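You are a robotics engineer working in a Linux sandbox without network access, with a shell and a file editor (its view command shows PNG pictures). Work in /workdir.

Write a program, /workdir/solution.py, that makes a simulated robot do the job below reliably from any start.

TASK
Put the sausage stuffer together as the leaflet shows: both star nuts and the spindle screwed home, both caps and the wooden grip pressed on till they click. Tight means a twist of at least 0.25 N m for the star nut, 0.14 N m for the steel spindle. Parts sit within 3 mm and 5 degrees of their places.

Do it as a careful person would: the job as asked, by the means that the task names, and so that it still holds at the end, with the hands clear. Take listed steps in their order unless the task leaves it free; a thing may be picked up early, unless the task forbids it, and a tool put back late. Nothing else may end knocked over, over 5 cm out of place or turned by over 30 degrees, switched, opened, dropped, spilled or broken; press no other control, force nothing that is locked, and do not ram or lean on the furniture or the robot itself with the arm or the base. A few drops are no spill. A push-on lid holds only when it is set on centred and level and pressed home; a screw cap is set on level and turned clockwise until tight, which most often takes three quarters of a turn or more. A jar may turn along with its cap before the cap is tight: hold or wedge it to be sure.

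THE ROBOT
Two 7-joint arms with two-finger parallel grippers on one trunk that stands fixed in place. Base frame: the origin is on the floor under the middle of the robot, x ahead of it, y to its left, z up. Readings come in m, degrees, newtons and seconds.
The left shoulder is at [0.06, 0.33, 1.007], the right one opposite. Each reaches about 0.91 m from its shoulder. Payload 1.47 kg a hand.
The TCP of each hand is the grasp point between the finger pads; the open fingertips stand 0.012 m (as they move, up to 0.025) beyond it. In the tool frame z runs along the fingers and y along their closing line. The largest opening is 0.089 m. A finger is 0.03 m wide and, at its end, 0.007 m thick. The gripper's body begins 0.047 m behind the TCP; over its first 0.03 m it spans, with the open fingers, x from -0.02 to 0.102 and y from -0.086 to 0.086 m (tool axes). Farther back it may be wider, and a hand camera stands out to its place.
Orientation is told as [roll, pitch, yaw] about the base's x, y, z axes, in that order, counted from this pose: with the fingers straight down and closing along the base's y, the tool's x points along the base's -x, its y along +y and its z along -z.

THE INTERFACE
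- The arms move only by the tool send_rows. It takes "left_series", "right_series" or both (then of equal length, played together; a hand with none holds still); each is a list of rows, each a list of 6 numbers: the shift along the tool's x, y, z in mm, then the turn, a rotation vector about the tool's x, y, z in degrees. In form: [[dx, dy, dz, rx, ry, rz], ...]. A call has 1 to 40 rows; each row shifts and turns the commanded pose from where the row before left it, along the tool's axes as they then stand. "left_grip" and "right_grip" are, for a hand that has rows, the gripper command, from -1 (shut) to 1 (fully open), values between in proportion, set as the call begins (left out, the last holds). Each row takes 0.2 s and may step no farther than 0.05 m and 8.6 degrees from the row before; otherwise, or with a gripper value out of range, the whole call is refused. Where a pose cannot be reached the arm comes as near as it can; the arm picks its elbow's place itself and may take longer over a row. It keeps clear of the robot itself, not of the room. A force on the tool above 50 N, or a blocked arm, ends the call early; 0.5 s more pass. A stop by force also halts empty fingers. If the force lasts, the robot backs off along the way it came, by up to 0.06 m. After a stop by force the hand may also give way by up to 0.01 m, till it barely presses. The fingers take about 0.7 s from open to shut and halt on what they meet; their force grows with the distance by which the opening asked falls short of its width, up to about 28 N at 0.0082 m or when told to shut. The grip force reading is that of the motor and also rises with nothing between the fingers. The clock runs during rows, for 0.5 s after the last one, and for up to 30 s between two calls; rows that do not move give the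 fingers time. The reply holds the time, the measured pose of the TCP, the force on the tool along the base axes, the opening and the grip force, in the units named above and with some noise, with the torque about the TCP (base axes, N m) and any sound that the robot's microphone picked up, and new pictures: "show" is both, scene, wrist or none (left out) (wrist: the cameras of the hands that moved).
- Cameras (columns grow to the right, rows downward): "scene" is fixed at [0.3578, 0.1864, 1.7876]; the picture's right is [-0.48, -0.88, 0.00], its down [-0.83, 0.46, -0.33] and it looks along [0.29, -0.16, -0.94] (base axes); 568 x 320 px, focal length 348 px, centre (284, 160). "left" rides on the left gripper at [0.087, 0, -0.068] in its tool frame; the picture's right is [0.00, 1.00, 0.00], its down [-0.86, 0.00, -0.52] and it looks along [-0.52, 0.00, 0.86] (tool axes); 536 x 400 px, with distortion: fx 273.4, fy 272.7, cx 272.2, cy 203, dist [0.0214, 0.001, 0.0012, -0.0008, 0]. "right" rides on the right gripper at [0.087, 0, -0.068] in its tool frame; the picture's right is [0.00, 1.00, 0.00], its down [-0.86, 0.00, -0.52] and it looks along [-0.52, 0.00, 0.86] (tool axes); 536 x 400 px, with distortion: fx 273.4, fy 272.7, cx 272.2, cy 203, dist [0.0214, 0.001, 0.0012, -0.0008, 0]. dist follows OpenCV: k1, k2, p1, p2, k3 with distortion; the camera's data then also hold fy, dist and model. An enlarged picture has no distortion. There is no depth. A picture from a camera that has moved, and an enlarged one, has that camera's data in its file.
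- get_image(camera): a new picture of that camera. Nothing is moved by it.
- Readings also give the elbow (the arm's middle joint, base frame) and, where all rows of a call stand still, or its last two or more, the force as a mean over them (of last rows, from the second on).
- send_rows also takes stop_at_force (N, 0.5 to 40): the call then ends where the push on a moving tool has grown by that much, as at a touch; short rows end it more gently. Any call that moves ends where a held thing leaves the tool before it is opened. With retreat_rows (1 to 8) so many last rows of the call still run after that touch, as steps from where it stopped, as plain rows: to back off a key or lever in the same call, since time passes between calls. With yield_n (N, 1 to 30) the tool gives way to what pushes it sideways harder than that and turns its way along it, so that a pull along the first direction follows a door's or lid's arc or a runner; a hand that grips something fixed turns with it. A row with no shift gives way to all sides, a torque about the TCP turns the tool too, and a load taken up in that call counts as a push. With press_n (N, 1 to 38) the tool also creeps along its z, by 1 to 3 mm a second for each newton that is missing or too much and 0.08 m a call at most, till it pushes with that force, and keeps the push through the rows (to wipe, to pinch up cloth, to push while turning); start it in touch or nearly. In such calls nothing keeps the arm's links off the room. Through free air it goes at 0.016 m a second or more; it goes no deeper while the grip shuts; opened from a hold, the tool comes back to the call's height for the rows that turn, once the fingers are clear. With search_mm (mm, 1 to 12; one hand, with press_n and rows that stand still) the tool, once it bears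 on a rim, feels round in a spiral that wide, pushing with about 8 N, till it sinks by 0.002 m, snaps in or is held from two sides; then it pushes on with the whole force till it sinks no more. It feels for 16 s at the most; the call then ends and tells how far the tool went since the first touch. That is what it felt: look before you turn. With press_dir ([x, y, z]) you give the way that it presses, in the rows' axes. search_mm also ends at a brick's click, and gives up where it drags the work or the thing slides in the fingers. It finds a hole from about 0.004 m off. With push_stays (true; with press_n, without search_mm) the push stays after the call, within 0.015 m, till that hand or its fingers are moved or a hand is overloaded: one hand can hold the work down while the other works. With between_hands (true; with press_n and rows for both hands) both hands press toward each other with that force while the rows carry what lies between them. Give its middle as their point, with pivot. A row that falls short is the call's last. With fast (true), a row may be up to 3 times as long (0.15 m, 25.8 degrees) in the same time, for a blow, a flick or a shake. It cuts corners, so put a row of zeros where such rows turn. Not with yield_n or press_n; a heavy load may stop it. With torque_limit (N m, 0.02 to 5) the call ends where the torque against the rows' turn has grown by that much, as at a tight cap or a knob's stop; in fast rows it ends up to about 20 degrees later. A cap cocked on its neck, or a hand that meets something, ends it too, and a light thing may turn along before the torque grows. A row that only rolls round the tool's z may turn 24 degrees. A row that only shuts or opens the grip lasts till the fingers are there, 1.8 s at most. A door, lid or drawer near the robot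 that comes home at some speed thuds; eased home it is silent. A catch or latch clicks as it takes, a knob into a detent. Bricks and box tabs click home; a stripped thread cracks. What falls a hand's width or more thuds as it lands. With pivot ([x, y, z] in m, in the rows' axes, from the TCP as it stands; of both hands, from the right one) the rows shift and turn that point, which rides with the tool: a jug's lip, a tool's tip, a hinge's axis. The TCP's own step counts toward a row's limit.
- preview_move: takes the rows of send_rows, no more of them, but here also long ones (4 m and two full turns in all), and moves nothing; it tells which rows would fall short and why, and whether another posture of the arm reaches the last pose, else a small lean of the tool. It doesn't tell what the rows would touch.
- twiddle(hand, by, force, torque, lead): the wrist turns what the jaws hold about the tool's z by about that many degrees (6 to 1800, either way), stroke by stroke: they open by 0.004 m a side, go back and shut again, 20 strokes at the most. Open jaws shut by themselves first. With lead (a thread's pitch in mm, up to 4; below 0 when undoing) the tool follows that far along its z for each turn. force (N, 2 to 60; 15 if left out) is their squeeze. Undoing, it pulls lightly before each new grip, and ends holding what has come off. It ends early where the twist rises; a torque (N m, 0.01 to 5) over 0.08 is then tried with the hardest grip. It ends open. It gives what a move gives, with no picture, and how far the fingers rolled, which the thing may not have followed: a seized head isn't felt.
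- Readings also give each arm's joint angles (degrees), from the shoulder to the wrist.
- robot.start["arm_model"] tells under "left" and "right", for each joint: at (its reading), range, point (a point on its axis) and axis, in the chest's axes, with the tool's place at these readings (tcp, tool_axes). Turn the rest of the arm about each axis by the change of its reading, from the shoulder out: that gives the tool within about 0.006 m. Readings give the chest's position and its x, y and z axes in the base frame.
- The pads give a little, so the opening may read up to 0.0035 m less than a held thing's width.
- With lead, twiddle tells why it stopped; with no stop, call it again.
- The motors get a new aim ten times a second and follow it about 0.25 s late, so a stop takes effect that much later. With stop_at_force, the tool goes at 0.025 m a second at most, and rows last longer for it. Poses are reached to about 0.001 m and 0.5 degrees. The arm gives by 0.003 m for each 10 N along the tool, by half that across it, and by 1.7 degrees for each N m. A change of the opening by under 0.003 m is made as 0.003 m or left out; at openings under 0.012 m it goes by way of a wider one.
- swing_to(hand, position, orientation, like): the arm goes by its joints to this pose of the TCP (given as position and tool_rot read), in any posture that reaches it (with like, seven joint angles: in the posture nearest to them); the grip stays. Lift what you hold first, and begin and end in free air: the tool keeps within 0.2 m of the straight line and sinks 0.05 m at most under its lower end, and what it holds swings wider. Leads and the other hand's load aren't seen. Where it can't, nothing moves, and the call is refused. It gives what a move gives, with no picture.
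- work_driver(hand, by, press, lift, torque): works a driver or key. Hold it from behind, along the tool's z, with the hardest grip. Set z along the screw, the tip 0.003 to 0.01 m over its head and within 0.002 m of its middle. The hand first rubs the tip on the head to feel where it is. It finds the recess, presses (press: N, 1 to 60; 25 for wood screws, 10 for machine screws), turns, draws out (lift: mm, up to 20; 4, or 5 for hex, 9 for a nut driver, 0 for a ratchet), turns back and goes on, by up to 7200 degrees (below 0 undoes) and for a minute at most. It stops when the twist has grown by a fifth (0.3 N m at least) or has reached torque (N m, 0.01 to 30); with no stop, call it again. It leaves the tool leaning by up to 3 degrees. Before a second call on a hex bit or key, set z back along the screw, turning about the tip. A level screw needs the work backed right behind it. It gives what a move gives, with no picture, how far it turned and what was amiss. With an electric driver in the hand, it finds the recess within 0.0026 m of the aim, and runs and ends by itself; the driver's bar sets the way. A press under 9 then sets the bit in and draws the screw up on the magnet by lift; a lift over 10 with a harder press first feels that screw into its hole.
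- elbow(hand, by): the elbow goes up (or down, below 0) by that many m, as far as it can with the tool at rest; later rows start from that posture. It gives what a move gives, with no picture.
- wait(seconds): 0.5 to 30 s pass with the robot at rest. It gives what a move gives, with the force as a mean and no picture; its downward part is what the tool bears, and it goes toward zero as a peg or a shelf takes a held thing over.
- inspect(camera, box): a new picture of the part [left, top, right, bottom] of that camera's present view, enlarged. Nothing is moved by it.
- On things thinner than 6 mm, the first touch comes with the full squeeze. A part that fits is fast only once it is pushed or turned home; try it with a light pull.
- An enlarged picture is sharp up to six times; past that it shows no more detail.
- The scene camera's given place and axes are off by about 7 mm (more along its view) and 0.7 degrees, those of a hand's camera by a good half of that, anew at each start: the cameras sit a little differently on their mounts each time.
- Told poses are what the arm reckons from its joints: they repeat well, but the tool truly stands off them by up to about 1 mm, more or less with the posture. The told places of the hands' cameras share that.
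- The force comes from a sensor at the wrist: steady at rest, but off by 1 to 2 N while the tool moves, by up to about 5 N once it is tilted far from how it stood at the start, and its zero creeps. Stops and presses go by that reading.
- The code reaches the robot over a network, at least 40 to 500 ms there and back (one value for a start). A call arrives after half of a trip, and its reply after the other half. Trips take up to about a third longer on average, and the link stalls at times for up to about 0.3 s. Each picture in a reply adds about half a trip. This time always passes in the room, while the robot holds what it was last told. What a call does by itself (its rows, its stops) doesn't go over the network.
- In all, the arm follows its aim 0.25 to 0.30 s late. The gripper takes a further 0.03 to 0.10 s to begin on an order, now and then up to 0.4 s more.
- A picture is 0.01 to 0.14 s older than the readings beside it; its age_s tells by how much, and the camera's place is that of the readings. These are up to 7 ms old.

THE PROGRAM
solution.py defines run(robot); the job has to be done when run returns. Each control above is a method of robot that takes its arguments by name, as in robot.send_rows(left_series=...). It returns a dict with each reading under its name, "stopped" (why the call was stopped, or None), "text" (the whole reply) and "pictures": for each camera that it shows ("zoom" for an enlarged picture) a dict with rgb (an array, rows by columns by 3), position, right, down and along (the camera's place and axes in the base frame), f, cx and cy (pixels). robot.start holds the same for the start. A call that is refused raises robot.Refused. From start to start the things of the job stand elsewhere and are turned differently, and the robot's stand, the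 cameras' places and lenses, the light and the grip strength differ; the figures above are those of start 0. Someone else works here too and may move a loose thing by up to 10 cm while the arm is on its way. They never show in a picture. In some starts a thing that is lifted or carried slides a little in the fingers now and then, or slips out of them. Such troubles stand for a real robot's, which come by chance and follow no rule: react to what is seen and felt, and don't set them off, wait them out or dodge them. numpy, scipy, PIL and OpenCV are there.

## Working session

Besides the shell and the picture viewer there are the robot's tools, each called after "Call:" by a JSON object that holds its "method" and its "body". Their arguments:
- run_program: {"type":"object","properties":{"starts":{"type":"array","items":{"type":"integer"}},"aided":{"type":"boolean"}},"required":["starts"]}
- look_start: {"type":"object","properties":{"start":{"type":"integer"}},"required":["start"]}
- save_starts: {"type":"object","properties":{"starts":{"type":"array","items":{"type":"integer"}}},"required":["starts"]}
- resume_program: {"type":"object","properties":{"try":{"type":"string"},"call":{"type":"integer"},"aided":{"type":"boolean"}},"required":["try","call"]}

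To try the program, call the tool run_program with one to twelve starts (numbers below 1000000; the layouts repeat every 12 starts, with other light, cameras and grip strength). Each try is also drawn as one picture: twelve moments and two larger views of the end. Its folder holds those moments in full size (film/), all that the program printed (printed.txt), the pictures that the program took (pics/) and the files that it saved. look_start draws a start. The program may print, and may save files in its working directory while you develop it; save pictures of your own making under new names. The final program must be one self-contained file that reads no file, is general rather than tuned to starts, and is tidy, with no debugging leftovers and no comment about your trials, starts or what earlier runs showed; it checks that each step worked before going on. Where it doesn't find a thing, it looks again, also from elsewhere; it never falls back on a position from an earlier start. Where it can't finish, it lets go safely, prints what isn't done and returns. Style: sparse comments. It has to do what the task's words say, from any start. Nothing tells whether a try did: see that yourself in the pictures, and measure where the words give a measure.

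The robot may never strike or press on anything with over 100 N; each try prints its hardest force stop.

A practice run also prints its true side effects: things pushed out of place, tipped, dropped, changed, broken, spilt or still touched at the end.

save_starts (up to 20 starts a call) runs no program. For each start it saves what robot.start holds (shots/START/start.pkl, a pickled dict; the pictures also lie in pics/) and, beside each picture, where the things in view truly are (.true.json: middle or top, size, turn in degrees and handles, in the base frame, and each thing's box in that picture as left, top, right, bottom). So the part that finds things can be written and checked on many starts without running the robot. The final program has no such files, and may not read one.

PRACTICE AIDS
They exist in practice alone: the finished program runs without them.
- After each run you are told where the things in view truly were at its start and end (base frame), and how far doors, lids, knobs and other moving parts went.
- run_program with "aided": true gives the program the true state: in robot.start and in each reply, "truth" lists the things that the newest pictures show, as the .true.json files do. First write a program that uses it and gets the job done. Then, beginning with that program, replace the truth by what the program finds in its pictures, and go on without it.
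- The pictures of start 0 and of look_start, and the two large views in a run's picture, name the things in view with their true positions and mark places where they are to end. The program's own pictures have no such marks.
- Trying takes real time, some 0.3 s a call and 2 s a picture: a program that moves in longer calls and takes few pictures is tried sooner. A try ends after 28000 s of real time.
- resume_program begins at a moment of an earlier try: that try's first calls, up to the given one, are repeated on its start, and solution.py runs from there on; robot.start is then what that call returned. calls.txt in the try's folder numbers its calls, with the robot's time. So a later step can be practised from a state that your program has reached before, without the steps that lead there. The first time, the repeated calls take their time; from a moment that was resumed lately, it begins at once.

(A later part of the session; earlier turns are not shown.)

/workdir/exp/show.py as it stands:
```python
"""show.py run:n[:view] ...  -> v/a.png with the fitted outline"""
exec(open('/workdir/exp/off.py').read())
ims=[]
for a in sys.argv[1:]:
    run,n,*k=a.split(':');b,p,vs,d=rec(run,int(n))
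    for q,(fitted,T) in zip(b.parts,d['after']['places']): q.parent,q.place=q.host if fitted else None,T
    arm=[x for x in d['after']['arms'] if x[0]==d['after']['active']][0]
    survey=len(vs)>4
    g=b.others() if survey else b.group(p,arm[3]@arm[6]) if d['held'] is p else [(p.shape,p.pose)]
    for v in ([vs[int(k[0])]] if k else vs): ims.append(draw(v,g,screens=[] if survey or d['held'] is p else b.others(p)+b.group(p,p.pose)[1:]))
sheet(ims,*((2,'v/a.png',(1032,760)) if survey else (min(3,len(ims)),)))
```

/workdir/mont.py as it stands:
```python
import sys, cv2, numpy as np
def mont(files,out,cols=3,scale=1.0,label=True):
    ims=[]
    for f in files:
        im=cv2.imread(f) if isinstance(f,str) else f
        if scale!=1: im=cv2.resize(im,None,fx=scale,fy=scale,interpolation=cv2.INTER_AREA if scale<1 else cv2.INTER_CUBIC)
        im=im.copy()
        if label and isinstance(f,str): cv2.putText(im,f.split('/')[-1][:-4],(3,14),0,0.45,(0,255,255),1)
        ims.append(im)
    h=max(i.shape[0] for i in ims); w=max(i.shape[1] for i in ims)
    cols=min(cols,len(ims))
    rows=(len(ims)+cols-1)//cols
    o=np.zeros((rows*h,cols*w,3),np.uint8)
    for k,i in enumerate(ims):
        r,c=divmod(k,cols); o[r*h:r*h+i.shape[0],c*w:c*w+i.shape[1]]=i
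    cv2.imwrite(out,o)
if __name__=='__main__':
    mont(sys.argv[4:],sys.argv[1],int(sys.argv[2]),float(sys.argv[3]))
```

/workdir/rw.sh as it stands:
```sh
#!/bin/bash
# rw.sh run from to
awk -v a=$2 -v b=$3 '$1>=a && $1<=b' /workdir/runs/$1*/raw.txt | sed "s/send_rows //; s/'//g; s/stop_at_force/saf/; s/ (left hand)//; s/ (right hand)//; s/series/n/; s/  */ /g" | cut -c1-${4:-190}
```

```bash
cd /workdir && cat src/f_bench.py src/g_plan.py
```

```text
# ---------------------------------------------------------------- the bench

TABLE, BOARD_TOP = 0.720, 0.728
CELL, CORNER, CELLS = 1.5 * MM, np.array([-0.24, -0.66]), np.array([500, 880])
SEARCH_ORDER = "green", "pink", "white", "black", "red", "yellow", "steel", "wood"
FOUND = 0.13


def disc(radius):
    span = np.arange(-int(radius), int(radius) + 1)
    return (np.hypot(span, span[:, None]) <= radius).astype(np.uint8)


def nearest(views, T, count=4):
    return sorted(views, key=lambda view: norm(view.eye - T[:3, 3]))[:count]


def raised(points, height):
    return np.c_[points[:, :2], np.broadcast_to(height, len(points))]


class Bench:
    """What is known of the table: its boards, the parts on it, and a relief of all their heights."""

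    def __init__(self, origin, parts):
        self.origin, self.back, self.parts = origin, inv(origin), parts
        self.boards, self.misses, self.snags = [], [], []
        self.places = apply(origin, raised(CORNER + CELL * lattice(*map(np.arange, CELLS)), 0))
        self.floor = np.full(CELLS, TABLE, np.float32)
        self.fixed, self.bed = self.floor.copy(), self.floor.copy()
        self.barred = np.zeros(CELLS, bool)

    def cells(self, points):
        index = np.clip((apply(self.back, points)[..., :2] - CORNER) / CELL + 0.5, 0, CELLS - 1).astype(int)
        return index[..., 0], index[..., 1]

    def group(self, part, T):
        """The shapes and poses of a part at this pose and of all that is fitted to it."""
        return [(part.shape, T)] + [pair for p in self.parts if p.parent is part for pair in self.group(p, T @ p.place)]

    def others(self, *parts):
        """The shapes and poses of all but these parts and what is fitted to them."""
        def apart(part):
            return part not in parts and (apart(part.parent) if part.parent else part.place is not None)

        return [(part.shape, part.pose) for part in self.parts if apart(part)]

    def heights(self, things, below):
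        heights = below.copy()
        for shape, T in things:
            points = apply(T, shape.dense)
            np.maximum.at(heights, self.cells(points), points[:, 2].astype(np.float32))
        return cv2.morphologyEx(heights, cv2.MORPH_CLOSE, None)

    def ground(self, part, below):
        """The relief that a part can lie on; after an upset that includes the stuffer."""
        base = self.parts[0]
        return self.heights(self.group(base, base.place), below) if part.upset and base.place is not None else below

    def plan_view(self, views, colour, heights, wanted):
        """For each wanted cell of the table: how well the views agree that the colour is there at its height."""
        plan, heights = np.zeros(CELLS, np.float32), cv2.dilate(heights, np.ones((15, 15))).ravel()
        for cells in batches(np.flatnonzero(wanted), 30000):
            points = raised(self.places[cells], heights[cells])
            likes = np.array([view.likeness(colour, points) for view in views])
            likely = likes.max(0) > 0.2
            seen = np.array([view.shows(points[likely]) for view in views])
            plan.flat[cells[likely]] = (likes[:, likely] * seen).sum(0) / np.maximum(seen.sum(0), 1.5)
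        return plan

    def guesses(self, part, views, wanted):
        """Poses at which the part's colour patch, seen from above, matches the views."""
        found, floor = [], self.ground(part, self.floor)
        for tilt in part.rests + part.propped:
            rest = turn(Y, tilt)
            rest[2, 3] = -apply(rest, part.shape.cloud)[:, 2].min()
            skin = part.shape.skin[(part.shape.colours == part.colour) & (part.shape.skin[:, 1] @ rest[2, :3] > 0.3)]
            top = apply(rest, skin[~part.shape.hides(skin[:, 0] + MM * skin[:, 1], 10 * rest[2, :3]), 0])
            middle = top.mean(0)
            plan = self.plan_view(views, part.colour, floor + middle[2], wanted)
            left, near, width, depth = cv2.boundingRect(np.uint8(plan >= min(plan.max(), 0.2)))
            plan = plan[near:near + depth, left:left + width]
            size = int(norm(top - middle).max() / CELL) + 5
            span = 360 if tilt else part.folds and 360 / part.folds
            for yaw in spread(span / np.clip(150 / size, 3, 15)) * span:
                patch = np.zeros((2 * size + 1, 2 * size + 1), np.float32)
                index = (apply(turn(Z, yaw), top - middle)[:, :2] / CELL + size + 0.5).astype(int)
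                patch[index[:, 0], index[:, 1]] = 1
                patch = cv2.morphologyEx(patch, cv2.MORPH_CLOSE, disc(2))
                rim = cv2.dilate(patch, disc(4)) - cv2.dilate(patch, disc(1))
                match = np.zeros(CELLS, np.float32)
                match[near:near + depth, left:left + width] = cv2.filter2D(
                    plan, -1, patch / patch.sum() - 0.8 * rim / rim.sum(), borderType=cv2.BORDER_CONSTANT)
                for _ in range(3 if span else 10):
                    i, j = np.unravel_index(match.argmax(), CELLS)
                    spot = raised(self.places[[match.argmax()]], floor[i, j])[0]
                    found.append((match[i, j], pose(self.origin[:3, :3], spot) @ turn(Z, yaw) @ shift(-middle * [1, 1, 0]) @ rest))
                    match[max(i - 8, 0):i + 9, max(j - 8, 0):j + 9] = -1
        best = max(score for score, _ in found)
        return [T for score, T in found if score > max(0.1, best * (0.6 if part.colour != "steel" else 0.35))]

    def settled(self, shape, T, bed):
        """The pose, tipped and lowered till it lies on the bed."""
        centre, leans = apply(T, shape.centroid), np.radians(lattice(*[np.arange(-15, 15.1, 0.75)] * 2))
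        points = apply(T, shape.dense)
        points = thinned(points[points[:, 2] < points[:, 2].min() + 15 * MM], 1500)
        sunk = bed[self.cells(points)] - points[:, 2]
        sunk[sunk > 15 * MM] = sunk.min()
        lifts = np.concatenate([(sunk - some @ (points - centre)[:, :2].T).max(1) for some in batches(leans, 200)])
        best = np.argmin(lifts + 2 * MM * norm(leans))
        return nudged(T, np.array([0, 0, lifts[best], leans[best, 1], -leans[best, 0], 0]), centre)

    def steady(self, part):
        """Whether a loose part stands on its whole foot."""
        foot = apply(part.pose, part.shape.cloud[part.shape.cloud[:, 2] < 0.5 * MM])
        return (foot[:, 2] - self.bed[self.cells(foot)]).max() < 3 * MM

    def fitted(self, part, T, views, firmness, screens, **options):
        """Refines a part's pose. What is fitted to it helps with that only while the two are still to be moved as one."""
        group = self.group(part, T)
        own = len(group) if part.host and not part.parent else 1
        return refine(group[:own], views, firmness, screens + group[own:], **options)

    def registered(self, root, views, screens):
        """The support and the level shift with which a part and all that is fitted to it best meet the views."""
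        rough = scan(self.group(root, root.place), lattice(range(-6, 7), range(-6, 7), [0]) * MM, views, screens)[1]
        support, T = max((refine(self.group(root, T), views, leeway([3, 3, 0.01], [0.002] * 3), screens)
                          for T in (root.place, rough @ root.place)), key=first)
        return support, T @ inv(root.place)

    def rested(self, part, T, views, screens):
        """Fits a part as it would come to lie, unless a free fit is clearly better. Gives support and pose."""
        free_support, free = self.fitted(part, T, views, leeway([5, 5, 4], [6, 6, 10]), screens)
        support, T, bed = 0.0, free, self.ground(part, self.bed)
        for _ in range(2):
            excess = min(angle(T[:3, 2], Z) - np.array(part.rests + part.propped), key=abs)
            T = turn(np.cross(T[:3, 2], Z) + 1e-9 * X, excess, apply(T, part.shape.middle)) @ T
            support, T = self.fitted(part, self.settled(part.shape, T, bed), views, leeway([5, 5, 0.3], [0.05, 0.05, 10]), screens)
        leaning = angle(free[:3, 2], T[:3, 2]) > 2 or gap(free, T)[1] > 5
        return (free_support, free) if part.grasps and free_support > (1.12 if leaning else 1.5) * support else (support, T)

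    def seated(self, part, views):
        """Fits a part somewhere on the way into its seat. Gives support and pose."""
        seat, screens = part.host.pose @ part.seat, self.others(part)
        offsets = lattice(range(-4, 5), range(-4, 5), np.arange(-2, min(part.entry / MM + 4, 40))) * MM
        starts = [seat @ turn(Z, yaw) for yaw in (range(0, 360 // part.folds, 10) if part.thread else [0])]
        starts += [scan(self.group(part, T), offsets, views, screens)[1] @ T for T in starts]
        firmness = leeway([0.7, 0.7, 2], [0.05, 0.05, 10])
        return max((refine(self.group(part, T), views, firmness, screens) for T in starts), key=first)

    def keyed(self, part, T, views, screens):
        """Turns a nearly symmetric part so that its pins lie where the views show them."""
        if not part.key:
            return T
        pins, count = part.key
        turned = [T @ turn(Z, 360 * k / count) for k in range(count)]
        scores = [scan([(pins, P), *self.group(part, P)[1:]], np.zeros((1, 3)), views, [(part.shape, P), *screens])[0]
                  for P in turned]
        return turned[np.argmax(scores)]

    def agreement(self, part, T, views, screens):
        """How far the part's surface shows its colour, and the ground round it that of table, board or base."""
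        def share(colours, points, normals, unseen):
            facing = [points[dot(normals, unit(view.eye - points)) > 0.3] for view in views]
            seen = [p[view.shows(p, self.group(part, T) + screens)] for view, p in zip(views, facing)]
            likes = np.concatenate([np.max([view.likeness(c, p) for c in colours], 0) for view, p in zip(views, seen)])
            return (likes.sum() + 10 * unseen) / (len(likes) + 10)

        skin = thinned(part.shape.skin[part.shape.colours == part.colour], 600)
        points, normals = apply(T, skin[:, 0] + 0.3 * MM * skin[:, 1]), skin[:, 1] @ T[:3, :3].T
        ground = points + 12 * MM * level(137.5 * np.arange(len(points)))
        ground = raised(ground, np.minimum(self.ground(part, self.floor)[self.cells(ground)] + MM, TABLE + 0.024))
        bare = share(("table", "blue", "green"), ground, Z, 0.7) * max(view.frames(ground).mean() for view in views)
        plain = normals[:, 2] > (0.3 if part.colour == "steel" else -0.5)
        return np.sqrt(share([part.colour], points[plain], normals[plain], 0)) * min(bare / 0.7, 1) ** 2

    def rated(self, part, T, views, screens, least=FOUND):
        """Fits a part near a pose. Gives a score, 0 if too poor and lower where a close look missed it, and the pose."""
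        support, T = self.rested(part, T, views, screens)
        centre = apply(T, part.shape.centroid)
        possible = not self.barred[self.cells(centre)] and self.ground(part, self.floor)[self.cells(centre)] < centre[2] + 2 * MM
        score = support * self.agreement(part, T, views, screens) * possible
        misses = sum(name == part.name and norm(spot - apply(T, part.shape.middle)) < 0.02 for name, spot in self.misses)
        return score * (score > least) * 0.5 ** misses, T

    def seek(self, part, views, least=FOUND):
        """The best score and pose for a part among the cells that nothing known takes up."""
        screens = self.others(part)
        taken = (self.heights(screens, self.fixed) > self.ground(part, self.fixed) + 2 * MM) | self.barred
        offsets = lattice(*[np.linspace(-1, 1, 9) * (3 * MM + part.shape.radius / 12)] * 2, np.arange(-8, 9, 4) * MM)
        trials = [(*scan([(part.shape, T)], offsets, nearest(views, T, 2)), T) for T in self.guesses(part, views, ~taken)]
        trials = [(score, motion @ T) for score, motion, T in sorted(trials, key=lambda trial: -trial[0])]
        tried, results = [], [(0.0, None)]
        for _, T in trials:
            if len(tried) < 6 and not any(alike(T, other, 12, 20) for other in tried):
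                tried.append(T)
                results.append(self.rated(part, T, nearest(views, T), screens, least))
        if part.seat is not None and part.host.root.place is not None:
            support, T = self.seated(part, views)
            score = support * self.agreement(part, T, views, screens)
            results.append((score * (score > least), T))
        score, T = max(results, key=first)
        return (score, self.keyed(part, T, views, screens)) if score else (0.0, None)

    def map_boards(self, views):
        boards = []
        for _ in range(2):
            T = self.seek(Part("board", BOARD, "blue", 2), views)[1]
            if T is None:
                raise Trouble("a board was not found")
            boards.append(T if T[:3, 0] @ self.origin[:3, 1] < 0 else T @ turn(Z, 180))
            on_it = (np.abs(apply(inv(T), raised(self.places, TABLE))[:, :2]) < BOARD.cloud.max(0)[:2]).all(1)
            self.floor.flat[on_it] = self.fixed.flat[on_it] = BOARD_TOP
            self.barred.flat[on_it] = True
        self.boards = sorted(boards, key=lambda T: T[:3, 3] @ self.origin[:3, 1])
        self.bed = self.heights([(CRADLE, self.boards[1])], self.floor)
        self.fixed = self.heights([(PEGS, self.boards[0])], self.bed)

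    def map_table(self, views):
        wood = np.uint8(self.plan_view(views, "table", self.floor, np.ones(CELLS)) > 0.4)
        hull = cv2.convexHull(cv2.findNonZero(cv2.morphologyEx(wood, cv2.MORPH_OPEN, disc(4)) | (self.floor > TABLE + MM)))
        self.barred |= cv2.fillConvexPoly(np.zeros(CELLS, np.uint8), hull, 1) == 0

    def map_leaflet(self, views):
        """Enters the standing leaflet as a ramp that rises behind the near edge of its white face."""
        flat = apply(self.back, self.places)[:, :2]
        behind = ((flat[:, 0] > 0.12) & (np.abs(flat[:, 1]) < 0.45)).reshape(CELLS)
        white = cv2.morphologyEx(np.uint8(self.plan_view(views, "white", self.floor, behind) > 0.25), cv2.MORPH_CLOSE, disc(5))
        for contour in cv2.findContours(white, cv2.RETR_EXTERNAL, cv2.CHAIN_APPROX_SIMPLE)[0]:
            hull = CORNER + CELL * cv2.approxPolyDP(cv2.convexHull(contour), 3, True)[:, 0, ::-1]
            a, b = max(zip(hull, np.roll(hull, -1, 0)), key=lambda side: side[1][1] - side[0][1])
            if norm(b - a) > 0.11:
                along = unit(b - a)
                depth = (flat - a) @ [along[1], -along[0]] + 5 * MM
                under = (depth > 0) & (np.abs((flat - (a + b) / 2) @ along) < max(0.43 - norm(b - a) / 2, 0.22))
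                self.fixed.flat[under] = TABLE + np.minimum(0.02 + 1.4 * depth[under], 0.27)
        self.fixed.flat[(flat[:, 0] < -0.15) & (flat[:, 1] > 0.5)] = TABLE + 0.3
        self.barred = cv2.dilate(np.uint8((self.fixed > BOARD_TOP + MM) & (self.floor < BOARD_TOP - MM)), disc(8)) > 0

    def update(self, views):
        """Seeks all loose parts; a known one keeps its pose unless the views speak clearly against it."""
        if not self.boards:
            self.map_boards(views)
        self.map_leaflet(views)
        self.map_table(views)
        loose = sorted((part for part in self.parts if not part.parent),
                       key=lambda part: (SEARCH_ORDER.index(part.colour), -len(part.shape.cloud)))
        known = {part: self.rated(part, part.place, nearest(views, part.place), self.others(part))[0]
                 for part in loose if part.place is not None}
        for part, score in known.items():
            part.place = part.place if score else None
        for part in loose:
            if known.get(part, 0) < 0.35:
                score, T = self.seek(part, views)
                part.place = T if score > 1.3 * known.get(part, 0) else part.place

    def doubt(self, part):
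        if part and not part.parent and part.place is not None:
            self.misses.append((part.name, apply(part.pose, part.shape.middle)))


# ---------------------------------------------------------------- planning

Move = namedtuple("Move", "cost arm grasps grasp index", defaults=[np.inf, None, None, None, None])
Relay = namedtuple("Relay", "cost move stop", defaults=[np.inf, Move(), None])
# Clearance sideways (cells) and upward (mm), and what it costs to go without it.
MARGINS = ((1, 0.7, np.inf), (2, 1.3, 1.5), (4, 1.9, 0.6), (8, 4, 0.3))


def roll_of(T):
    """Which side of a lying part is down, in degrees about its own axis."""
    return heading(-T[2, :3]) if abs(T[2, 2]) < 0.7 else 0.0


class Planner:
    """Chooses grips and paths over the relief of all but the given parts."""

    def __init__(self, bench, *without):
        self.bench = bench
        self.heights = bench.heights(bench.others(*without), bench.fixed)
        self.layers = [cv2.dilate(self.heights, disc(cells)) + above * MM for cells, above, _ in MARGINS]
        self.arm_layer = cv2.dilate(self.heights, np.ones((71, 71))) + 0.06

    def sunk(self, layer, points):
        return (layer[self.bench.cells(points)] - points[..., 2]).max(-1)

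    def clearing(self, points):
        """How far the points have to rise to be well clear of the relief."""
        return self.sunk(self.layers[-1], points)

    def headroom(self, arm, poses):
        """How far each tool pose has to rise for the hand to pass freely, and what it holds even if that slides."""
        need = self.clearing(apply(poses, hand_points(0, round(arm.width / MM)))) + 10 * MM
        for shape, T in self.bench.group(arm.held, arm.hold) if arm.held else []:
            need = np.maximum(need, self.clearing(apply(poses @ T, thinned(shape.cloud, 500))) + 28 * MM)
        return need

    def beside(self, arm, T, distance, focus):
        """A tool pose so far or more to one side of this one, where the hand can stay low and sees the focus."""
        ways, screens = lattice([0, 180, 40, -40, 140, -140], [distance, distance + 0.035]), self.bench.others(arm.held)
        poses = np.array([shift(away * level(heading(T[:3, 1]) + bearing)) @ T for bearing, away in ways])
        lifts = np.maximum(self.headroom(arm, poses), 0)
        costs = 3 * np.maximum(lifts, 0.02) + norm((poses - arm.aim)[:, :2, 3]) + ways[:, 1] * (2 + (ways[:, 0] % 180 > 0))
        for i, (side, lift) in enumerate(zip(poses, lifts)):
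            side, above = arm.drawn_in(lifted(side, lift)), lifted(side, max(lift, 0.1))
            seen = unscreened(focus, (side @ MOUNT)[:3, 3], screens + arm.screens(side))
            costs[i] += 2 * gap(arm.drawn_in(above), above)[0] - 0.4 * seen.mean()
        return poses[costs.argmin()]

    def awkwardness(self, poses):
        """What tool poses cost for their lean, for a camera that looks up from below, and for having failed before."""
        costs = (angle(poses[:, :3, 2], -Z) / 45) ** 1.5 + np.maximum(angle(poses[:, :3, :3] @ MOUNT[:3, 3], Z) - 95, 0) / 4
        for snag in self.bench.snags:
            costs += 1.5 * np.exp(-np.square((poses - snag) / [0.7, 0.7, 0.7, 0.12]).sum((1, 2)))
        return costs

    def cost(self, arm, poses, hand, lift=0.0):
        """What each tool pose costs in strain, awkwardness and lack of room; it must also be in reach when lifted."""
        flat = np.reshape(poses, (-1, 4, 4))
        _, distinct, same = np.unique(flat.reshape(-1, 16).round(4) @ np.sqrt(np.arange(2, 18) + 0.3), True, True)
        flat, costs = flat[distinct], np.full(len(distinct), np.inf)
        near = (norm(flat[:, :3, 3] - WRIST[2] * flat[:, :3, 2] - arm.shoulder) < STRETCH - WRIST[0]) & (flat[:, 2, 2] < 0.1)
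        for chunk in batches(np.flatnonzero(near), 120):
            strain, postures, forearms = arm.solve(flat[chunk])
            if lift:
                strain = np.maximum(strain, arm.solve(lifted(flat[chunk], lift))[0])
            good = np.isfinite(strain) & (self.sunk(self.arm_layer, forearms) < 0)
            chunk, points = chunk[good], apply(flat[chunk[good]], hand)
            cells = self.bench.cells(points)
            costs[chunk] = strain[good] + self.awkwardness(flat[chunk]) + sum(
                np.where((layer[cells] > points[..., 2]).any(1), margin[2], 0) for layer, margin in zip(self.layers, MARGINS))
        return costs[same].reshape(np.shape(poses)[:-2])

    @staticmethod
    def fits(cloud, grasps, tool):
        """Whether the open hand comes down round these points, and shuts, without meeting them."""
        shut, wide = grasps.width + 1.5, grasps.opening - 2
        for boxes, heights in ((hand_boxes(shut, wide), [0]), (hand_boxes(wide, wide + 4), np.arange(-1.4, 45, 4))):
            points = apply(inv(tool), np.concatenate([cloud - Z * height * MM for height in heights]))
            boxes = boxes + np.array([(-1.2, 1.2), (0, 0), (0, 0)]) * MM
            if any(((points > box[:, 0]) & (points < box[:, 1])).all(1).any() for box in boxes):
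                return False
        return True

    def choose(self, arms, part, source, targets, entry, extra=0.0, stroke=0):
        """The cheapest way to bring a part from its pose to one of the targets, and there to turn it by a stroke."""
        cloud = np.concatenate([apply(T, shape.cloud) for shape, T in self.bench.group(part, source)])
        best = Move()
        for arm, grasps in product(arms, part.grasps):
            hand, poses = hand_points(grasps.width, grasps.opening), turn(Z, roll_of(source) * grasps.round) @ grasps.poses
            picks = grasps.costs + self.cost(arm, source @ poses, hand, 0.04) + 4 * (poses[:, :3, 1] @ source[2, :3]) ** 2
            usable = np.flatnonzero(picks < best.cost)
            if len(usable):
                places = np.max([self.cost(arm, (targets @ turn(Z, -spin))[:, None] @ poses[usable], hand, entry + 0.015)
                                 for spin in range(0, stroke + 1, 30)], 0)
                totals = places + np.reshape(extra, (-1, 1)) + picks[usable]
                for k in np.argsort(totals.min(0)):
                    if totals[:, k].min() < best.cost and self.fits(cloud, grasps, source @ poses[usable[k]]):
                        best = Move(totals[:, k].min(), arm, grasps, poses[usable[k]], totals[:, k].argmin())
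        return best

    def touch(self, arms, part):
        """The cheapest way to set the shut fingertips on a part's top."""
        tips = Grasps((0, 0, part.shape.dense[:, 2].max() / MM), 0, (0.1,), leans=range(0, 31, 5), offsets=(0,), room=0)
        costs = np.array([self.cost(arm, part.pose @ tips.poses, hand_points(0, 0), 0.02) for arm in arms])
        which, k = np.unravel_index(costs.argmin(), costs.shape)
        return Move(costs.min(), arms[which], tips, tips.poses[k]) if np.isfinite(costs.min()) else Move()

    def free_spots(self, arms, radius):
        """Level, empty places on or between the boards, the handiest first."""
        bench = self.bench
        uneven = cv2.morphologyEx(self.heights, cv2.MORPH_GRADIENT, None) > 2 * MM
        taken = self.heights > bench.floor + 2 * MM
        even, room = (CELL * cv2.distanceTransform(np.uint8(~mask), cv2.DIST_L2, 5).ravel() for mask in (uneven | taken, taken))
        inside = (np.abs(apply(bench.back, bench.places)[:, :2]) < np.array([0.13, 0.44]) - radius).all(1)
        reach = np.max([norm((bench.places - arm.shoulder)[:, :2]) for arm in arms], 0)
        costs = np.where(inside & (even > radius + 5 * MM), np.abs(reach - 0.56) - 2 * np.minimum(room - radius, 0.05), np.inf)
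        while np.isfinite(costs.min()):
            spot = bench.places[costs.argmin()]
            yield spot + Z * bench.floor.flat[costs.argmin()]
            costs[norm(bench.places - spot) < 0.05] = np.inf

    def stops(self, arms, part, T, tilt):
        """For each of a few free places: poses, turned all round, in which the part can be brought to lie there."""
        facet = 360 / (part.folds or 360)
        rest = turn(Y, tilt) @ turn(Z, -facet * round(roll_of(T) / facet))
        points = apply(rest, part.shape.cloud)
        foot = (points.min(0) + points.max(0) * [1, 1, 0]) / [2, 2, 1]
        for spot in islice(self.free_spots(arms, norm((points - foot)[:, :2]).max()), 4):
            yield np.array([shift(spot) @ turn(Z, yaw) @ shift(-foot) @ rest for yaw in range(0, 360, 30)])

    def parking(self, arm):
        """A pose nearby in which the held part can be set down as it sits in the fingers."""
        part, width = arm.held, round(arm.width / MM)
        stops = np.concatenate([[part.place], *(some for tilt in part.rests for some in self.stops([arm], part, arm.tool @ arm.hold, tilt))])
        tools = stops @ inv(arm.hold)
        costs = self.cost(arm, tools, hand_points(width, arm.room / MM), 0.04) + [np.dot(gap(T, arm.aim), [5, 0.02]) for T in tools]
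        costs[0] = 20
        return stops[np.argmin(costs + np.abs(angle(stops[:, :3, 2], Z) - angle(part.seats[0, :3, 2], Z)) / 30)]

    def relay(self, arms, part, onward):
        """The best stopover for a part; `onward` prices the rest of the way."""
        best = Relay()
        for tilt in part.rests:
            kinds = 12 if tilt else 12 // (part.folds or 12)
            for stops in self.stops(arms, part, part.pose, tilt):
                if best.cost > 6 and self.choose(arms, part, part.pose, stops, 0.02).cost < best.cost:
                    rests = np.tile([onward(stop) for stop in stops[:kinds]], 12 // kinds)
                    move = self.choose(arms, part, part.pose, stops, 0.02, 2 * rests)
                    best = min(best, Relay(move.cost - rests[move.index], move, stops[move.index]), key=first)
        return best

    def profile(self, arm, stations, low):
        """A path through the stations that rises over what is in the way, and stays low or else high where it may."""
        path = np.array([arm.aim, *steps([arm.aim, *stations], 0.015, 5)])
        apart = norm(path[:, None, :2, 3] - path[:, :2, 3])
        if low:
            path[1:-1, 2, 3] = path[:, 2, 3].min()
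        elif not arm.held:
            cruise = path[:, 2, 3] + TABLE + 0.16 - apply(path, hand_points(0, 0))[..., 2].min(1)
            ramps = (path[[0, -1], 2, 3] + 2 * np.maximum(apart[:, [0, -1]] - 0.02, 0)).min(1)
            path[:, 2, 3] = np.maximum(path[:, 2, 3], np.minimum(cruise, ramps))
        for _ in range(3):
            reached = np.array([arm.drawn_in(T) for T in path])
            sunk = np.maximum(self.headroom(arm, reached), self.sunk(self.arm_layer, arm.solve(reached)[2]))
            need = np.maximum(path[:, 2, 3], (path[:, 2, 3] + sunk - 1.5 * np.maximum(apart - 0.015, 0)).max(1))
            need[-1] = path[-1, 2, 3] + max(sunk[-1], 0)
            path[:, 2, 3] = np.minimum(np.maximum.accumulate(need), np.maximum.accumulate(need[::-1])[::-1])
        return np.array(steps([arm.aim, *map(arm.drawn_in, steps([arm.aim, *path], 0.025))]))

    def hazard(self, arm, path):
        """The length of a path, weighted by how far the held part would fall and whether it might miss the table."""
        if not arm.held:
            return 0.0
        points = apply(path @ arm.hold, thinned(arm.held.shape.cloud, 50))
        round_it = points.mean(1)[:, None] + 0.05 * level(np.arange(0, 360, 30))
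        weights = np.minimum(points[..., 2].min(1) - TABLE, 0.12) + 0.4 * self.bench.barred[self.bench.cells(round_it)].mean(1)
        return norm(np.diff(path[:, :3, 3], axis=0)) @ (weights[1:] + 0.02)

    def route(self, arm, goal, choosy):
        """A path that the arm can follow to the goal, or to above it; if choosy, one that ends in a good posture."""
        (least,), (posture,), _ = arm.solve(goal)
        by_joints = [(arm.forward(arm.q + (posture - arm.q) * share)[0][:3, :3], share) for share in np.arange(1, 8) / 8]
        far = arm.held and norm((goal - arm.aim)[:2, 3]) > 0.12
        ways = [[goal]] + [[shift(0.1 * level(bearing)) @ goal, goal] for bearing in range(0, 360, 45) if far]
        for stages, low in product(([], by_joints), (True, False)[not arm.held:]):
            paths = [self.profile(arm, [pose(R, between(arm.aim, way[0], share)[:3, 3]) for R, share in stages] + way, low)
                     for way in ways]
            for path in sorted(paths, key=lambda path: self.hazard(arm, path))[:2] + paths[:bool(far)]:
                postures = arm.follow(arm.q, path)
                if postures and (not choosy or arm.at_ease(postures[-1], posture, least) and (arm.held or not arm.wound_up(postures[-1]))):
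                    return list(path)
        return None
```

```bash
cd /workdir && export OMP_NUM_THREADS=1 OPENBLAS_NUM_THREADS=1 && cat exp/off.py && python3 exp/show.py 031_start171:11 031_start171:12 031_start171:13 031_start171:15 031_start171:16 031_start171:14:1; ./rw.sh 031_start171 98 113 200
```

```text
import pickle,json,glob,sys,time,os
for f in sorted(glob.glob('/workdir/src/*.py')): exec(compile(open(f).read(),f,'exec'))
sys.path.insert(0,'/workdir')
from mont import mont
np.set_printoptions(precision=2,suppress=True,linewidth=200)
def truth(s):
    out={}
    for f in sorted(glob.glob(f'/workdir/shots/{s%12}/pics/*.true.json')):
        for t in json.load(open(f))['things']:
            l=out.setdefault(t['name'],[])
            if all(t['centre']!=u['centre'] for u in l): l.append(t)
    return out
def mkview(e,mount): return View(e['pic'],e['T']@mount,[(finger_shape(round(e['w']/MM/.4)*.4),e['T'])])
def calib(es):
    vs=[View(e['pic'],MOUNT) for e in es]
    g=lattice(np.arange(-15,15.1,1.5),np.arange(-15,15.1,1.5),np.arange(-28,28.1,2))@MOUNT[:3,:3].T*MM
    sc,T1=scan([(FINGER_EDGES,np.eye(4))],g,vs)
    sup,m=refine([(FINGER_EDGES,T1)],vs,leeway([10]*3,[1]*3),reaches=(1.5,1.5,1,1,.6,.6,.4,.4),sway=1e-5)
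    return inv(m)@MOUNT,sc,sup
NAMES=dict(base='stuffer base',canister='filled canister',piston='white piston',crossbar='green crossbar',handwheel='black handwheel',nozzle='white nozzle',nut='star nut',tube='spacer tube',spindle='steel spindle',red='red wheel cap',vent='yellow vent cap',grip='wooden grip')
def tname(p): return next(v for k,v in NAMES.items() if k in p.name)
def origin(s): return turn(Z,{3:45,11:45,5:-45}.get(s%12,0))+np.pad(np.array({3:[.4595,.4735],11:[.4595,.4735],5:[.5795,-.3535],0:[.66,.06]}.get(s%12,[.66,.11]))[:,None],((0,2),(3,0)))
def load(s):
    log=pickle.load(open(f'/workdir/data/s{s}.pkl','rb'));f=f'/workdir/data/m{s}.pkl'
    if not os.path.exists(f):
        pickle.dump({a:calib([e for e in log if e['tag']=='pan' and e['arm']==a])[0] for a in {e['arm'] for e in log if 'arm' in e}},open(f,'wb'))
    m=pickle.load(open(f,'rb'))
    return [mkview(e,m[e['arm']]) for e in log if e['tag']=='pan'],log
def draw(v,group,im=None,col=(0,255,0),screens=()):
    if im is None: im=v.rgb[:,:,::-1].copy()
    for x,y in v.pixels(v.edges(group,screens)[0]): cv2.circle(im,(int(x*8),int(y*8)),5,col,-1,cv2.LINE_AA,3)
    return im
def bench(s,parts=None):
    d=pickle.load(open(f'/workdir/data/b{s}.pkl','rb'));b=Bench(d['bench']['origin'],parts or make_parts());vars(b).update(d['bench'])
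    for p,p.place in zip(b.parts,d['places']): pass
    return b
def crop(v,group,r=70,k=3,screens=()):
    c=v.pixels(apply(group[0][1],group[0][0].middle));M=np.c_[k*np.eye(2),k*(r-c)];im=cv2.warpAffine(v.rgb[:,:,::-1],M,(2*r*k,2*r*k),flags=cv2.INTER_CUBIC)
    for x,y in (v.pixels(v.edges(group,screens,200)[0])-c+r)*k: cv2.circle(im,(int(x*8),int(y*8)),5,(0,255,0),-1,cv2.LINE_AA,3)
    return im

def fake_arms(s):
    class R: start=pickle.load(open(f'/workdir/shots/{s}/start.pkl','rb'))
    return [Arm(R,'left'),Arm(R,'right')]
def rec(run,n):
    """recorded measurement: bench (state before), part, views, record"""
    f=glob.glob(f'/workdir/runs/{run}*/r{n:03d}_*.pkl')[0] if isinstance(n,int) else n
    d=pickle.load(open(f,'rb'));cks=glob.glob(os.path.dirname(f)+'/ck*.pkl');s=int(os.path.dirname(f).split('start')[1])
    parts=PARTS;ck=pickle.load(open(cks[0],'rb'))['bench'] if cks else dict(origin=origin(s))
    b=Bench(ck['origin'],parts);vars(b).update(ck)
    for p,(fitted,T) in zip(parts,d['before']['places']): p.parent,p.place=p.host if fitted else None,T
    for p,p.seat in zip(parts,d['before'].get('seat',[None]*20)): pass
    a=[x for x in d['before']['arms'] if x[0]==d['before']['active']][0];d['held']=a[5] and parts[a[5]];d['hold']=a[6]
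    vs=[View(pic,cam,[(finger_shape(round(w/MM/.4)*.4),T)]+(b.group(d['held'],T@a[6]) if a[5] and 'hold' not in f else [])) for pic,cam,T,w in d['views']]
    if 'survey' not in f:
        key=os.path.dirname(f)
        if 'gains' in d['before']: GAINS[key]=d['before']['gains']
        if key not in GAINS:
            sv=sorted(glob.glob(key+'/r*_survey.pkl')) or sorted(glob.glob(f'/workdir/runs/*_start{s}/r*_survey.pkl'))
            GAINS[key]=[np.median(g,0) for g in np.array_split([balance(v[0]['rgb']) for v in pickle.load(open(sv[0],'rb'))['views']],len(d['before']['arms']))]
        for v in vs: v.gains=GAINS[key][[x[0] for x in d['before']['arms']].index(a[0])]
    return b,parts[d['part']],vs,d
GAINS={}
PARTS=make_parts()
def sheet(ims,cols=3,f='/workdir/v/a.png',size=(536,400)):
    ims=[cv2.resize(i,size,interpolation=cv2.INTER_AREA) for i in ims];ims+=[ims[0]*0]*(-len(ims)%cols)
    cv2.imwrite(f,np.vstack([np.hstack(ims[i:i+cols]) for i in range(0,len(ims),cols)]))
98 wait {seconds: 0.5} t180 [228.3 808.5 797.7] F [0.2 0.1 0.2] Mz 0.0 w 29.7 g 0.1 
100 {n: 1} t182 [228.2 809. 788.7] F [0.6 0.1 0.6] Mz 0.0 w 29.7 g 0.2 
101 {n: 10, saf: 8} t184 [228.5 808.7 759.6] F [0.7 0.1 0.4] Mz 0.0 w 29.7 g 0.0 
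102 {n: 1, grip: -1.0} t185 [228.6 808.7 759.6] F [ 0.5 -0.1 0.4] Mz 0.0 w 20.8 g 25.9 
103 wait {seconds: 0.5} t186 [228.6 808.7 759.6] F [0.7 0.2 0.6] Mz 0.0 w 20.8 g 25.8 
104 {n: 6, saf: 14} t188 [228.7 808.5 784.3] F [0.6 0. 0.3] Mz 0.0 w 20.8 g 25.6 
105 wait {seconds: 0.5} t189 [228.7 808.7 784.6] F [0.3 0.1 0.4] Mz 0.0 w 20.8 g 25.8 
107 {n: 40} t200 [484.1 670.6 834.8] F [ 0.2 -0.5 -0.6] Mz 0.0 w 20.5 g 25.0 
108 {n: 24} t205 [594.8 509.7 872.7] F [0.5 0.2 0.7] Mz 0.0 w 20.5 g 25.8 
109 wait {seconds: 0.5} t206 [595. 509.9 872.8] F [0.5 0.4 0.3] Mz 0.0 w 20.5 g 25.8 
111 wait {seconds: 0.5} t207 [595. 509.9 872.8] F [0.5 0.1 0.5] Mz 0.0 w 20.5 g 26.2 
113 {n: 6} t210 [571.6 472.1 899.4] F [ 0.4 -0.1 0.4] Mz 0.01 w 20.5 g 26.1 
```

View /workdir/v/a.png

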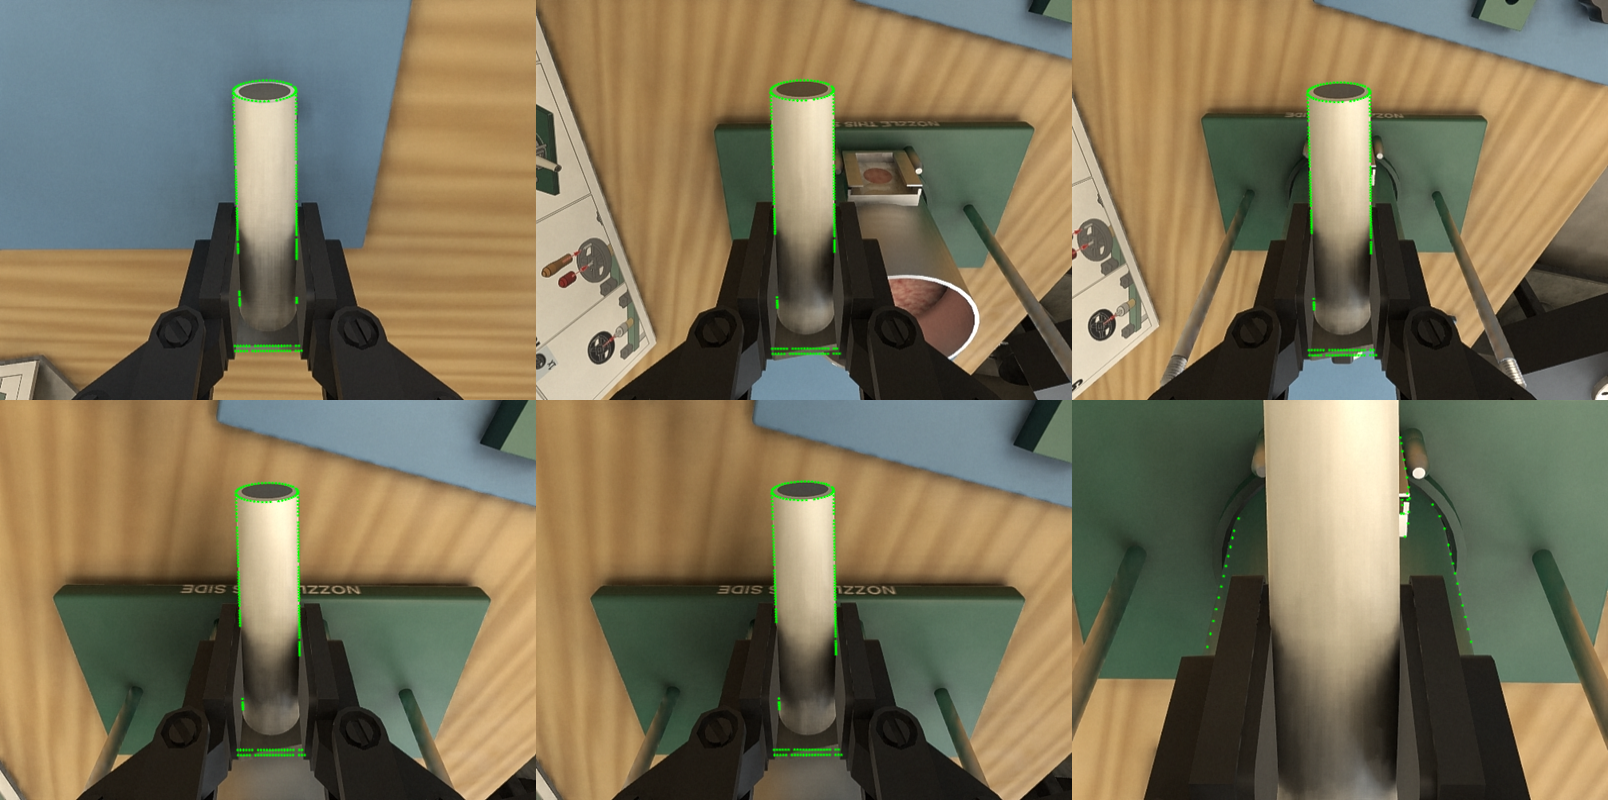

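```bash
cd /workdir && cat src/d_vision.py
```

```text
# ---------------------------------------------------------------- pictures

# Middle and spread of log(red / green), log(blue / green) and log(brightness), with the table's wood as the reference.
TABLE_TONE = np.array([153, 128, 89])
TONES = {"green": ((-0.32, -0.18, 4.5), (0.13, 0.10, 0.5)), "pink": ((0.31, -0.11, 4.8), (0.12, 0.08, 0.5)),
         "white": ((0.02, -0.08, 5.3), (0.07, 0.10, 0.3)), "black": ((0.0, -0.01, 3.9), (0.10, 0.12, 0.75)),
         "yellow": ((0.24, -1.45, 4.95), (0.14, 0.80, 0.7)), "red": ((1.05, -0.14, 4.9), (0.50, 0.20, 0.7)),
         "wood": ((0.33, -0.58, 4.9), (0.11, 0.20, 0.5)), "steel": ((0.0, -0.04, 5.0), (0.09, 0.12, 0.7)),
         "blue": ((-0.24, 0.17, 4.7), (0.12, 0.12, 0.7)), "table": ((0.18, -0.36, 4.9), (0.09, 0.18, 0.7))}
SEEN = 0.2  # the least support by picture edges at which a thing counts as seen


def camera_of(picture):
    return frame(picture["along"], picture["down"], picture["position"])


def thinned(items, most):
    return items if len(items) <= most else items[(spread(most) * len(items)).astype(int)]


def batches(items, most):
    return np.array_split(items, len(items) // most + 1)


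def unscreened(points, eye, screens):
    seen = np.ones(len(points), bool)
    for shape, T in screens:
        if seen.any():
            back = inv(T)
            seen[seen] = ~shape.hides(apply(back, points[seen]), apply(back, eye))
    return seen


def slopes_of(rgb):
    soft = cv2.GaussianBlur(rgb.astype(np.float32), (0, 0), 0.9)
    light = cv2.blur(soft.mean(2), (21, 21))[..., None] + 30
    return [cv2.Sobel(soft, -1, dx, 1 - dx, scale=1 / 8) / light for dx in (1, 0)]


def balance(rgb):
    """The gains that give the table's wood, the warmest large surface in the picture, its usual colour."""
    samples = cv2.blur(rgb, (3, 3))[::3, ::3].reshape(-1, 3) + 4.0
    warmth = np.log(samples[:, 0] / samples[:, 2]) * (samples[:, 0] > 70)
    return TABLE_TONE / np.median(samples[warmth > np.percentile(warmth, 92) - 0.15], 0)


class View:
    """A picture with its camera, and the (shape, pose) pairs that always stand in its way."""

    def __init__(self, picture, camera, screens=(), gains=None):
        self.rgb, self.f = picture["rgb"], picture["f"]
        self.soft, self.gains = cv2.GaussianBlur(self.rgb, (0, 0), 0.8), balance(self.rgb) if gains is None else gains
        self.centre = np.array([picture["cx"], picture["cy"]]) - 0.5
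        self.camera, self.screens = camera, list(screens)
        self.size = np.array(self.rgb.shape[1::-1])
        self.slopes = [np.int16(slope * 5000) for slope in slopes_of(self.rgb)]
        self.maps = None

    @property
    def eye(self):
        return self.camera[:3, 3]

    def pixels(self, points):
        p = (points - self.eye) @ self.camera[:3, :3]
        return self.centre + self.f * p[..., :2] / np.maximum(p[..., 2:], MM)

    def likeness(self, colour, points):
        """How well the picture matches the colour at each point, from 0 to 1."""
        middle, scatter = np.float32(TONES[colour])
        uv = np.clip(self.pixels(points) + 0.5, 0, self.size - 1).astype(int)
        red, green, blue = np.float32((self.soft[uv[:, 1], uv[:, 0]] + 4.0) * self.gains).T
        away = (np.log([red / green, blue / green, np.maximum(np.maximum(red, green), blue)]).T - middle) / scatter
        return 1 / (1 + np.square(dot(away * away, away * away)))

    def frames(self, points):
        uv = self.pixels(points)
        return ((uv > 4) & (uv < self.size - 5)).all(1)

    def shows(self, points, screens=()):
        seen = self.frames(points)
        seen[seen] = unscreened(points[seen], self.eye, [*screens, *self.screens])
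        return seen

    def edges(self, group, screens=(), most=400):
        """Points and tangents of the edges that this view shows of a group of (shape, pose) pairs."""
        found = []
        for shape, T in group:
            rows = shape.edges[shape.outline(apply(inv(T), self.eye))] @ T[:3, :3].T
            rows[:, 0] += T[:3, 3]
            found.append(thinned(rows[self.frames(rows[:, 0])], most))
        points, tangents, *normals = np.concatenate(found).transpose(1, 0, 2)
        seen = self.shows(points + 0.3 * MM * unit(sum(normals)), [*group, *screens])
        seen &= norm(np.cross(unit(points - self.eye), tangents)) > 0.2
        return points[seen], tangents[seen]

    def covers(self, group, screens):
        return len(self.edges(group, screens)[0]) > 25

    def trace(self, points, tangents, reach):
        """For each model edge point: its side direction, the picture edge's offset along it, and that edge's weight."""
        side = unit(np.cross(points - self.eye, tangents))
        uv = self.pixels(points)
        along = unit(self.pixels(points + 1e-4 * tangents) - uv)
        normal = along[:, ::-1] * [1, -1]
        scale = dot(self.pixels(points + 1e-4 * side) - uv, normal) / 1e-4 + 1e-9
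        span = int(np.clip(np.ceil(reach * np.median(np.abs(scale))), 2, 60)) + 1
        paces = np.arange(-span, span + 1)
        grid = uv[:, None] + normal[:, None] * paces[:, None]
        stride = (along * np.maximum(np.abs(scale) * MM, 2)[:, None])[:, None]
        gx, gy = (sum(cv2.remap(slope, np.float32(grid + k * stride), None, cv2.INTER_LINEAR) / 15000 for k in (-1, 0, 1))
                  for slope in self.slopes)
        strength, skew = (norm(gx * d[:, :1, None] + gy * d[:, 1:, None]) for d in (normal, along))
        left, mid, right = strength[:, :-2], strength[:, 1:-1], strength[:, 2:]
        clear = np.maximum(mid - 2 * skew[:, 1:-1] - 0.006, 0)
        weight = clear / (clear + 0.02) * ((mid > left) & (mid >= right))
        best = np.arange(len(uv)), np.argmax(weight * np.exp(-1.5 * (paces[1:-1] / span) ** 2), 1)
        peak = 0.5 * (left[best] - right[best]) / np.minimum(left[best] - 2 * mid[best] + right[best], -1e-9)
        return side, (paces[1:-1][best[1]] + np.clip(peak, -1, 1)) / scale, weight[best]

    def response(self, points, tangents, offsets):
        """For each offset: the summed strength of like-running picture edges near the shifted points."""
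        if self.maps is None:
            size = self.size * min(1.0, np.median(norm(points - self.eye)) / (self.f * 0.5 * MM))
            gx, gy = slopes_of(cv2.resize(self.rgb, size.astype(int), interpolation=cv2.INTER_AREA))
            maps = []
            for c, s, _ in level(np.arange(12) * 15.0).tolist():
                clear = np.maximum(norm(gy * c - gx * s) - 1.5 * norm(gx * c + gy * s) - 0.006, 0)
                maps.append(cv2.GaussianBlur(cv2.dilate(255 * clear / (clear + 0.03), None), (0, 0), 1.0))
            self.maps = np.array(maps).astype(np.uint8)
        size = np.array(self.maps.shape[:0:-1])
        runs = np.round(heading(self.pixels(points + 1e-4 * tangents) - self.pixels(points)) / 15).astype(int) % 12
        spots = (np.clip((self.pixels(points + some[:, None]) + 0.5) * (size / self.size), 0, size - 1).astype(int)
                 for some in batches(offsets, 500))
        return np.concatenate([self.maps[runs, uv[..., 1], uv[..., 0]].sum(1) for uv in spots]) / 255


def scan(group, offsets, views, screens=()):
    """The score and motion of the offset at which a group's edges meet most picture edges."""
    total, count = np.zeros(len(offsets)), 15
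    for view in views:
        points, tangents = view.edges(group, screens, 150)
        if len(points):
            total += view.response(points, tangents, offsets)
            count += len(points)
    return total.max() / count, shift(offsets[total.argmax()])


def leeway(millimetres, degrees, axes=np.eye(4)):
    """How firmly a fit is held to its first guess: the standard deviations along and about the given axes."""
    both = np.kron(np.eye(2), axes[:3, :3])
    return both @ np.diag(np.r_[np.multiply(millimetres, MM), np.radians(degrees)] ** -2.0) @ both.T


def refine(group, views, firmness, screens=(), reaches=(3, 3, 2, 2, 1.2, 1.2, 0.7, 0.7), sway=0.002):
    """Fits a rigid group of (shape, pose) pairs to the picture edges. Gives its edges' support and its first pose.

    Each view as a whole may be off by the share sway of its distance."""
    about = apply(group[0][1], group[0][0].middle)
    state, support, found = np.zeros(6), 0.0, []
    for i, reach in enumerate(np.multiply(reaches, MM)):
        motion = nudged(np.eye(4), state, about)
        if i % 2 == 0:
            moved, back = [(shape, motion @ T) for shape, T in group], inv(motion)
            found = [(view, *view.edges(moved, screens)) for view in views]
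        H, g, hits, count = firmness.copy(), -firmness @ state, 0.0, 5
        for view, points, tangents in found:
            if len(points):
                points = apply(motion @ back, points)
                side, offset, weight = view.trace(points, tangents, reach)
                distance = np.median(norm(points - view.eye))
                weight = weight / (1 + (offset / max(reach / 2, 2 * distance / view.f)) ** 2) ** 2
                hits, count = hits + weight.sum(), count + len(points)
                J = np.c_[side, np.cross(points - about - state[:3], side), offset]
                N = J.T @ (J * weight[:, None]) / (0.3 * MM + distance / view.f) ** 2
                N -= N[:, :3] @ np.linalg.solve(N[:3, :3] + np.eye(3) / (sway * distance) ** 2, N[:3])
                H, g = H + N[:6, :6], g + N[:6, 6]
        state += np.linalg.solve(H, g)
        support = hits / count
    return support, nudged(group[0][1], state, about)
```

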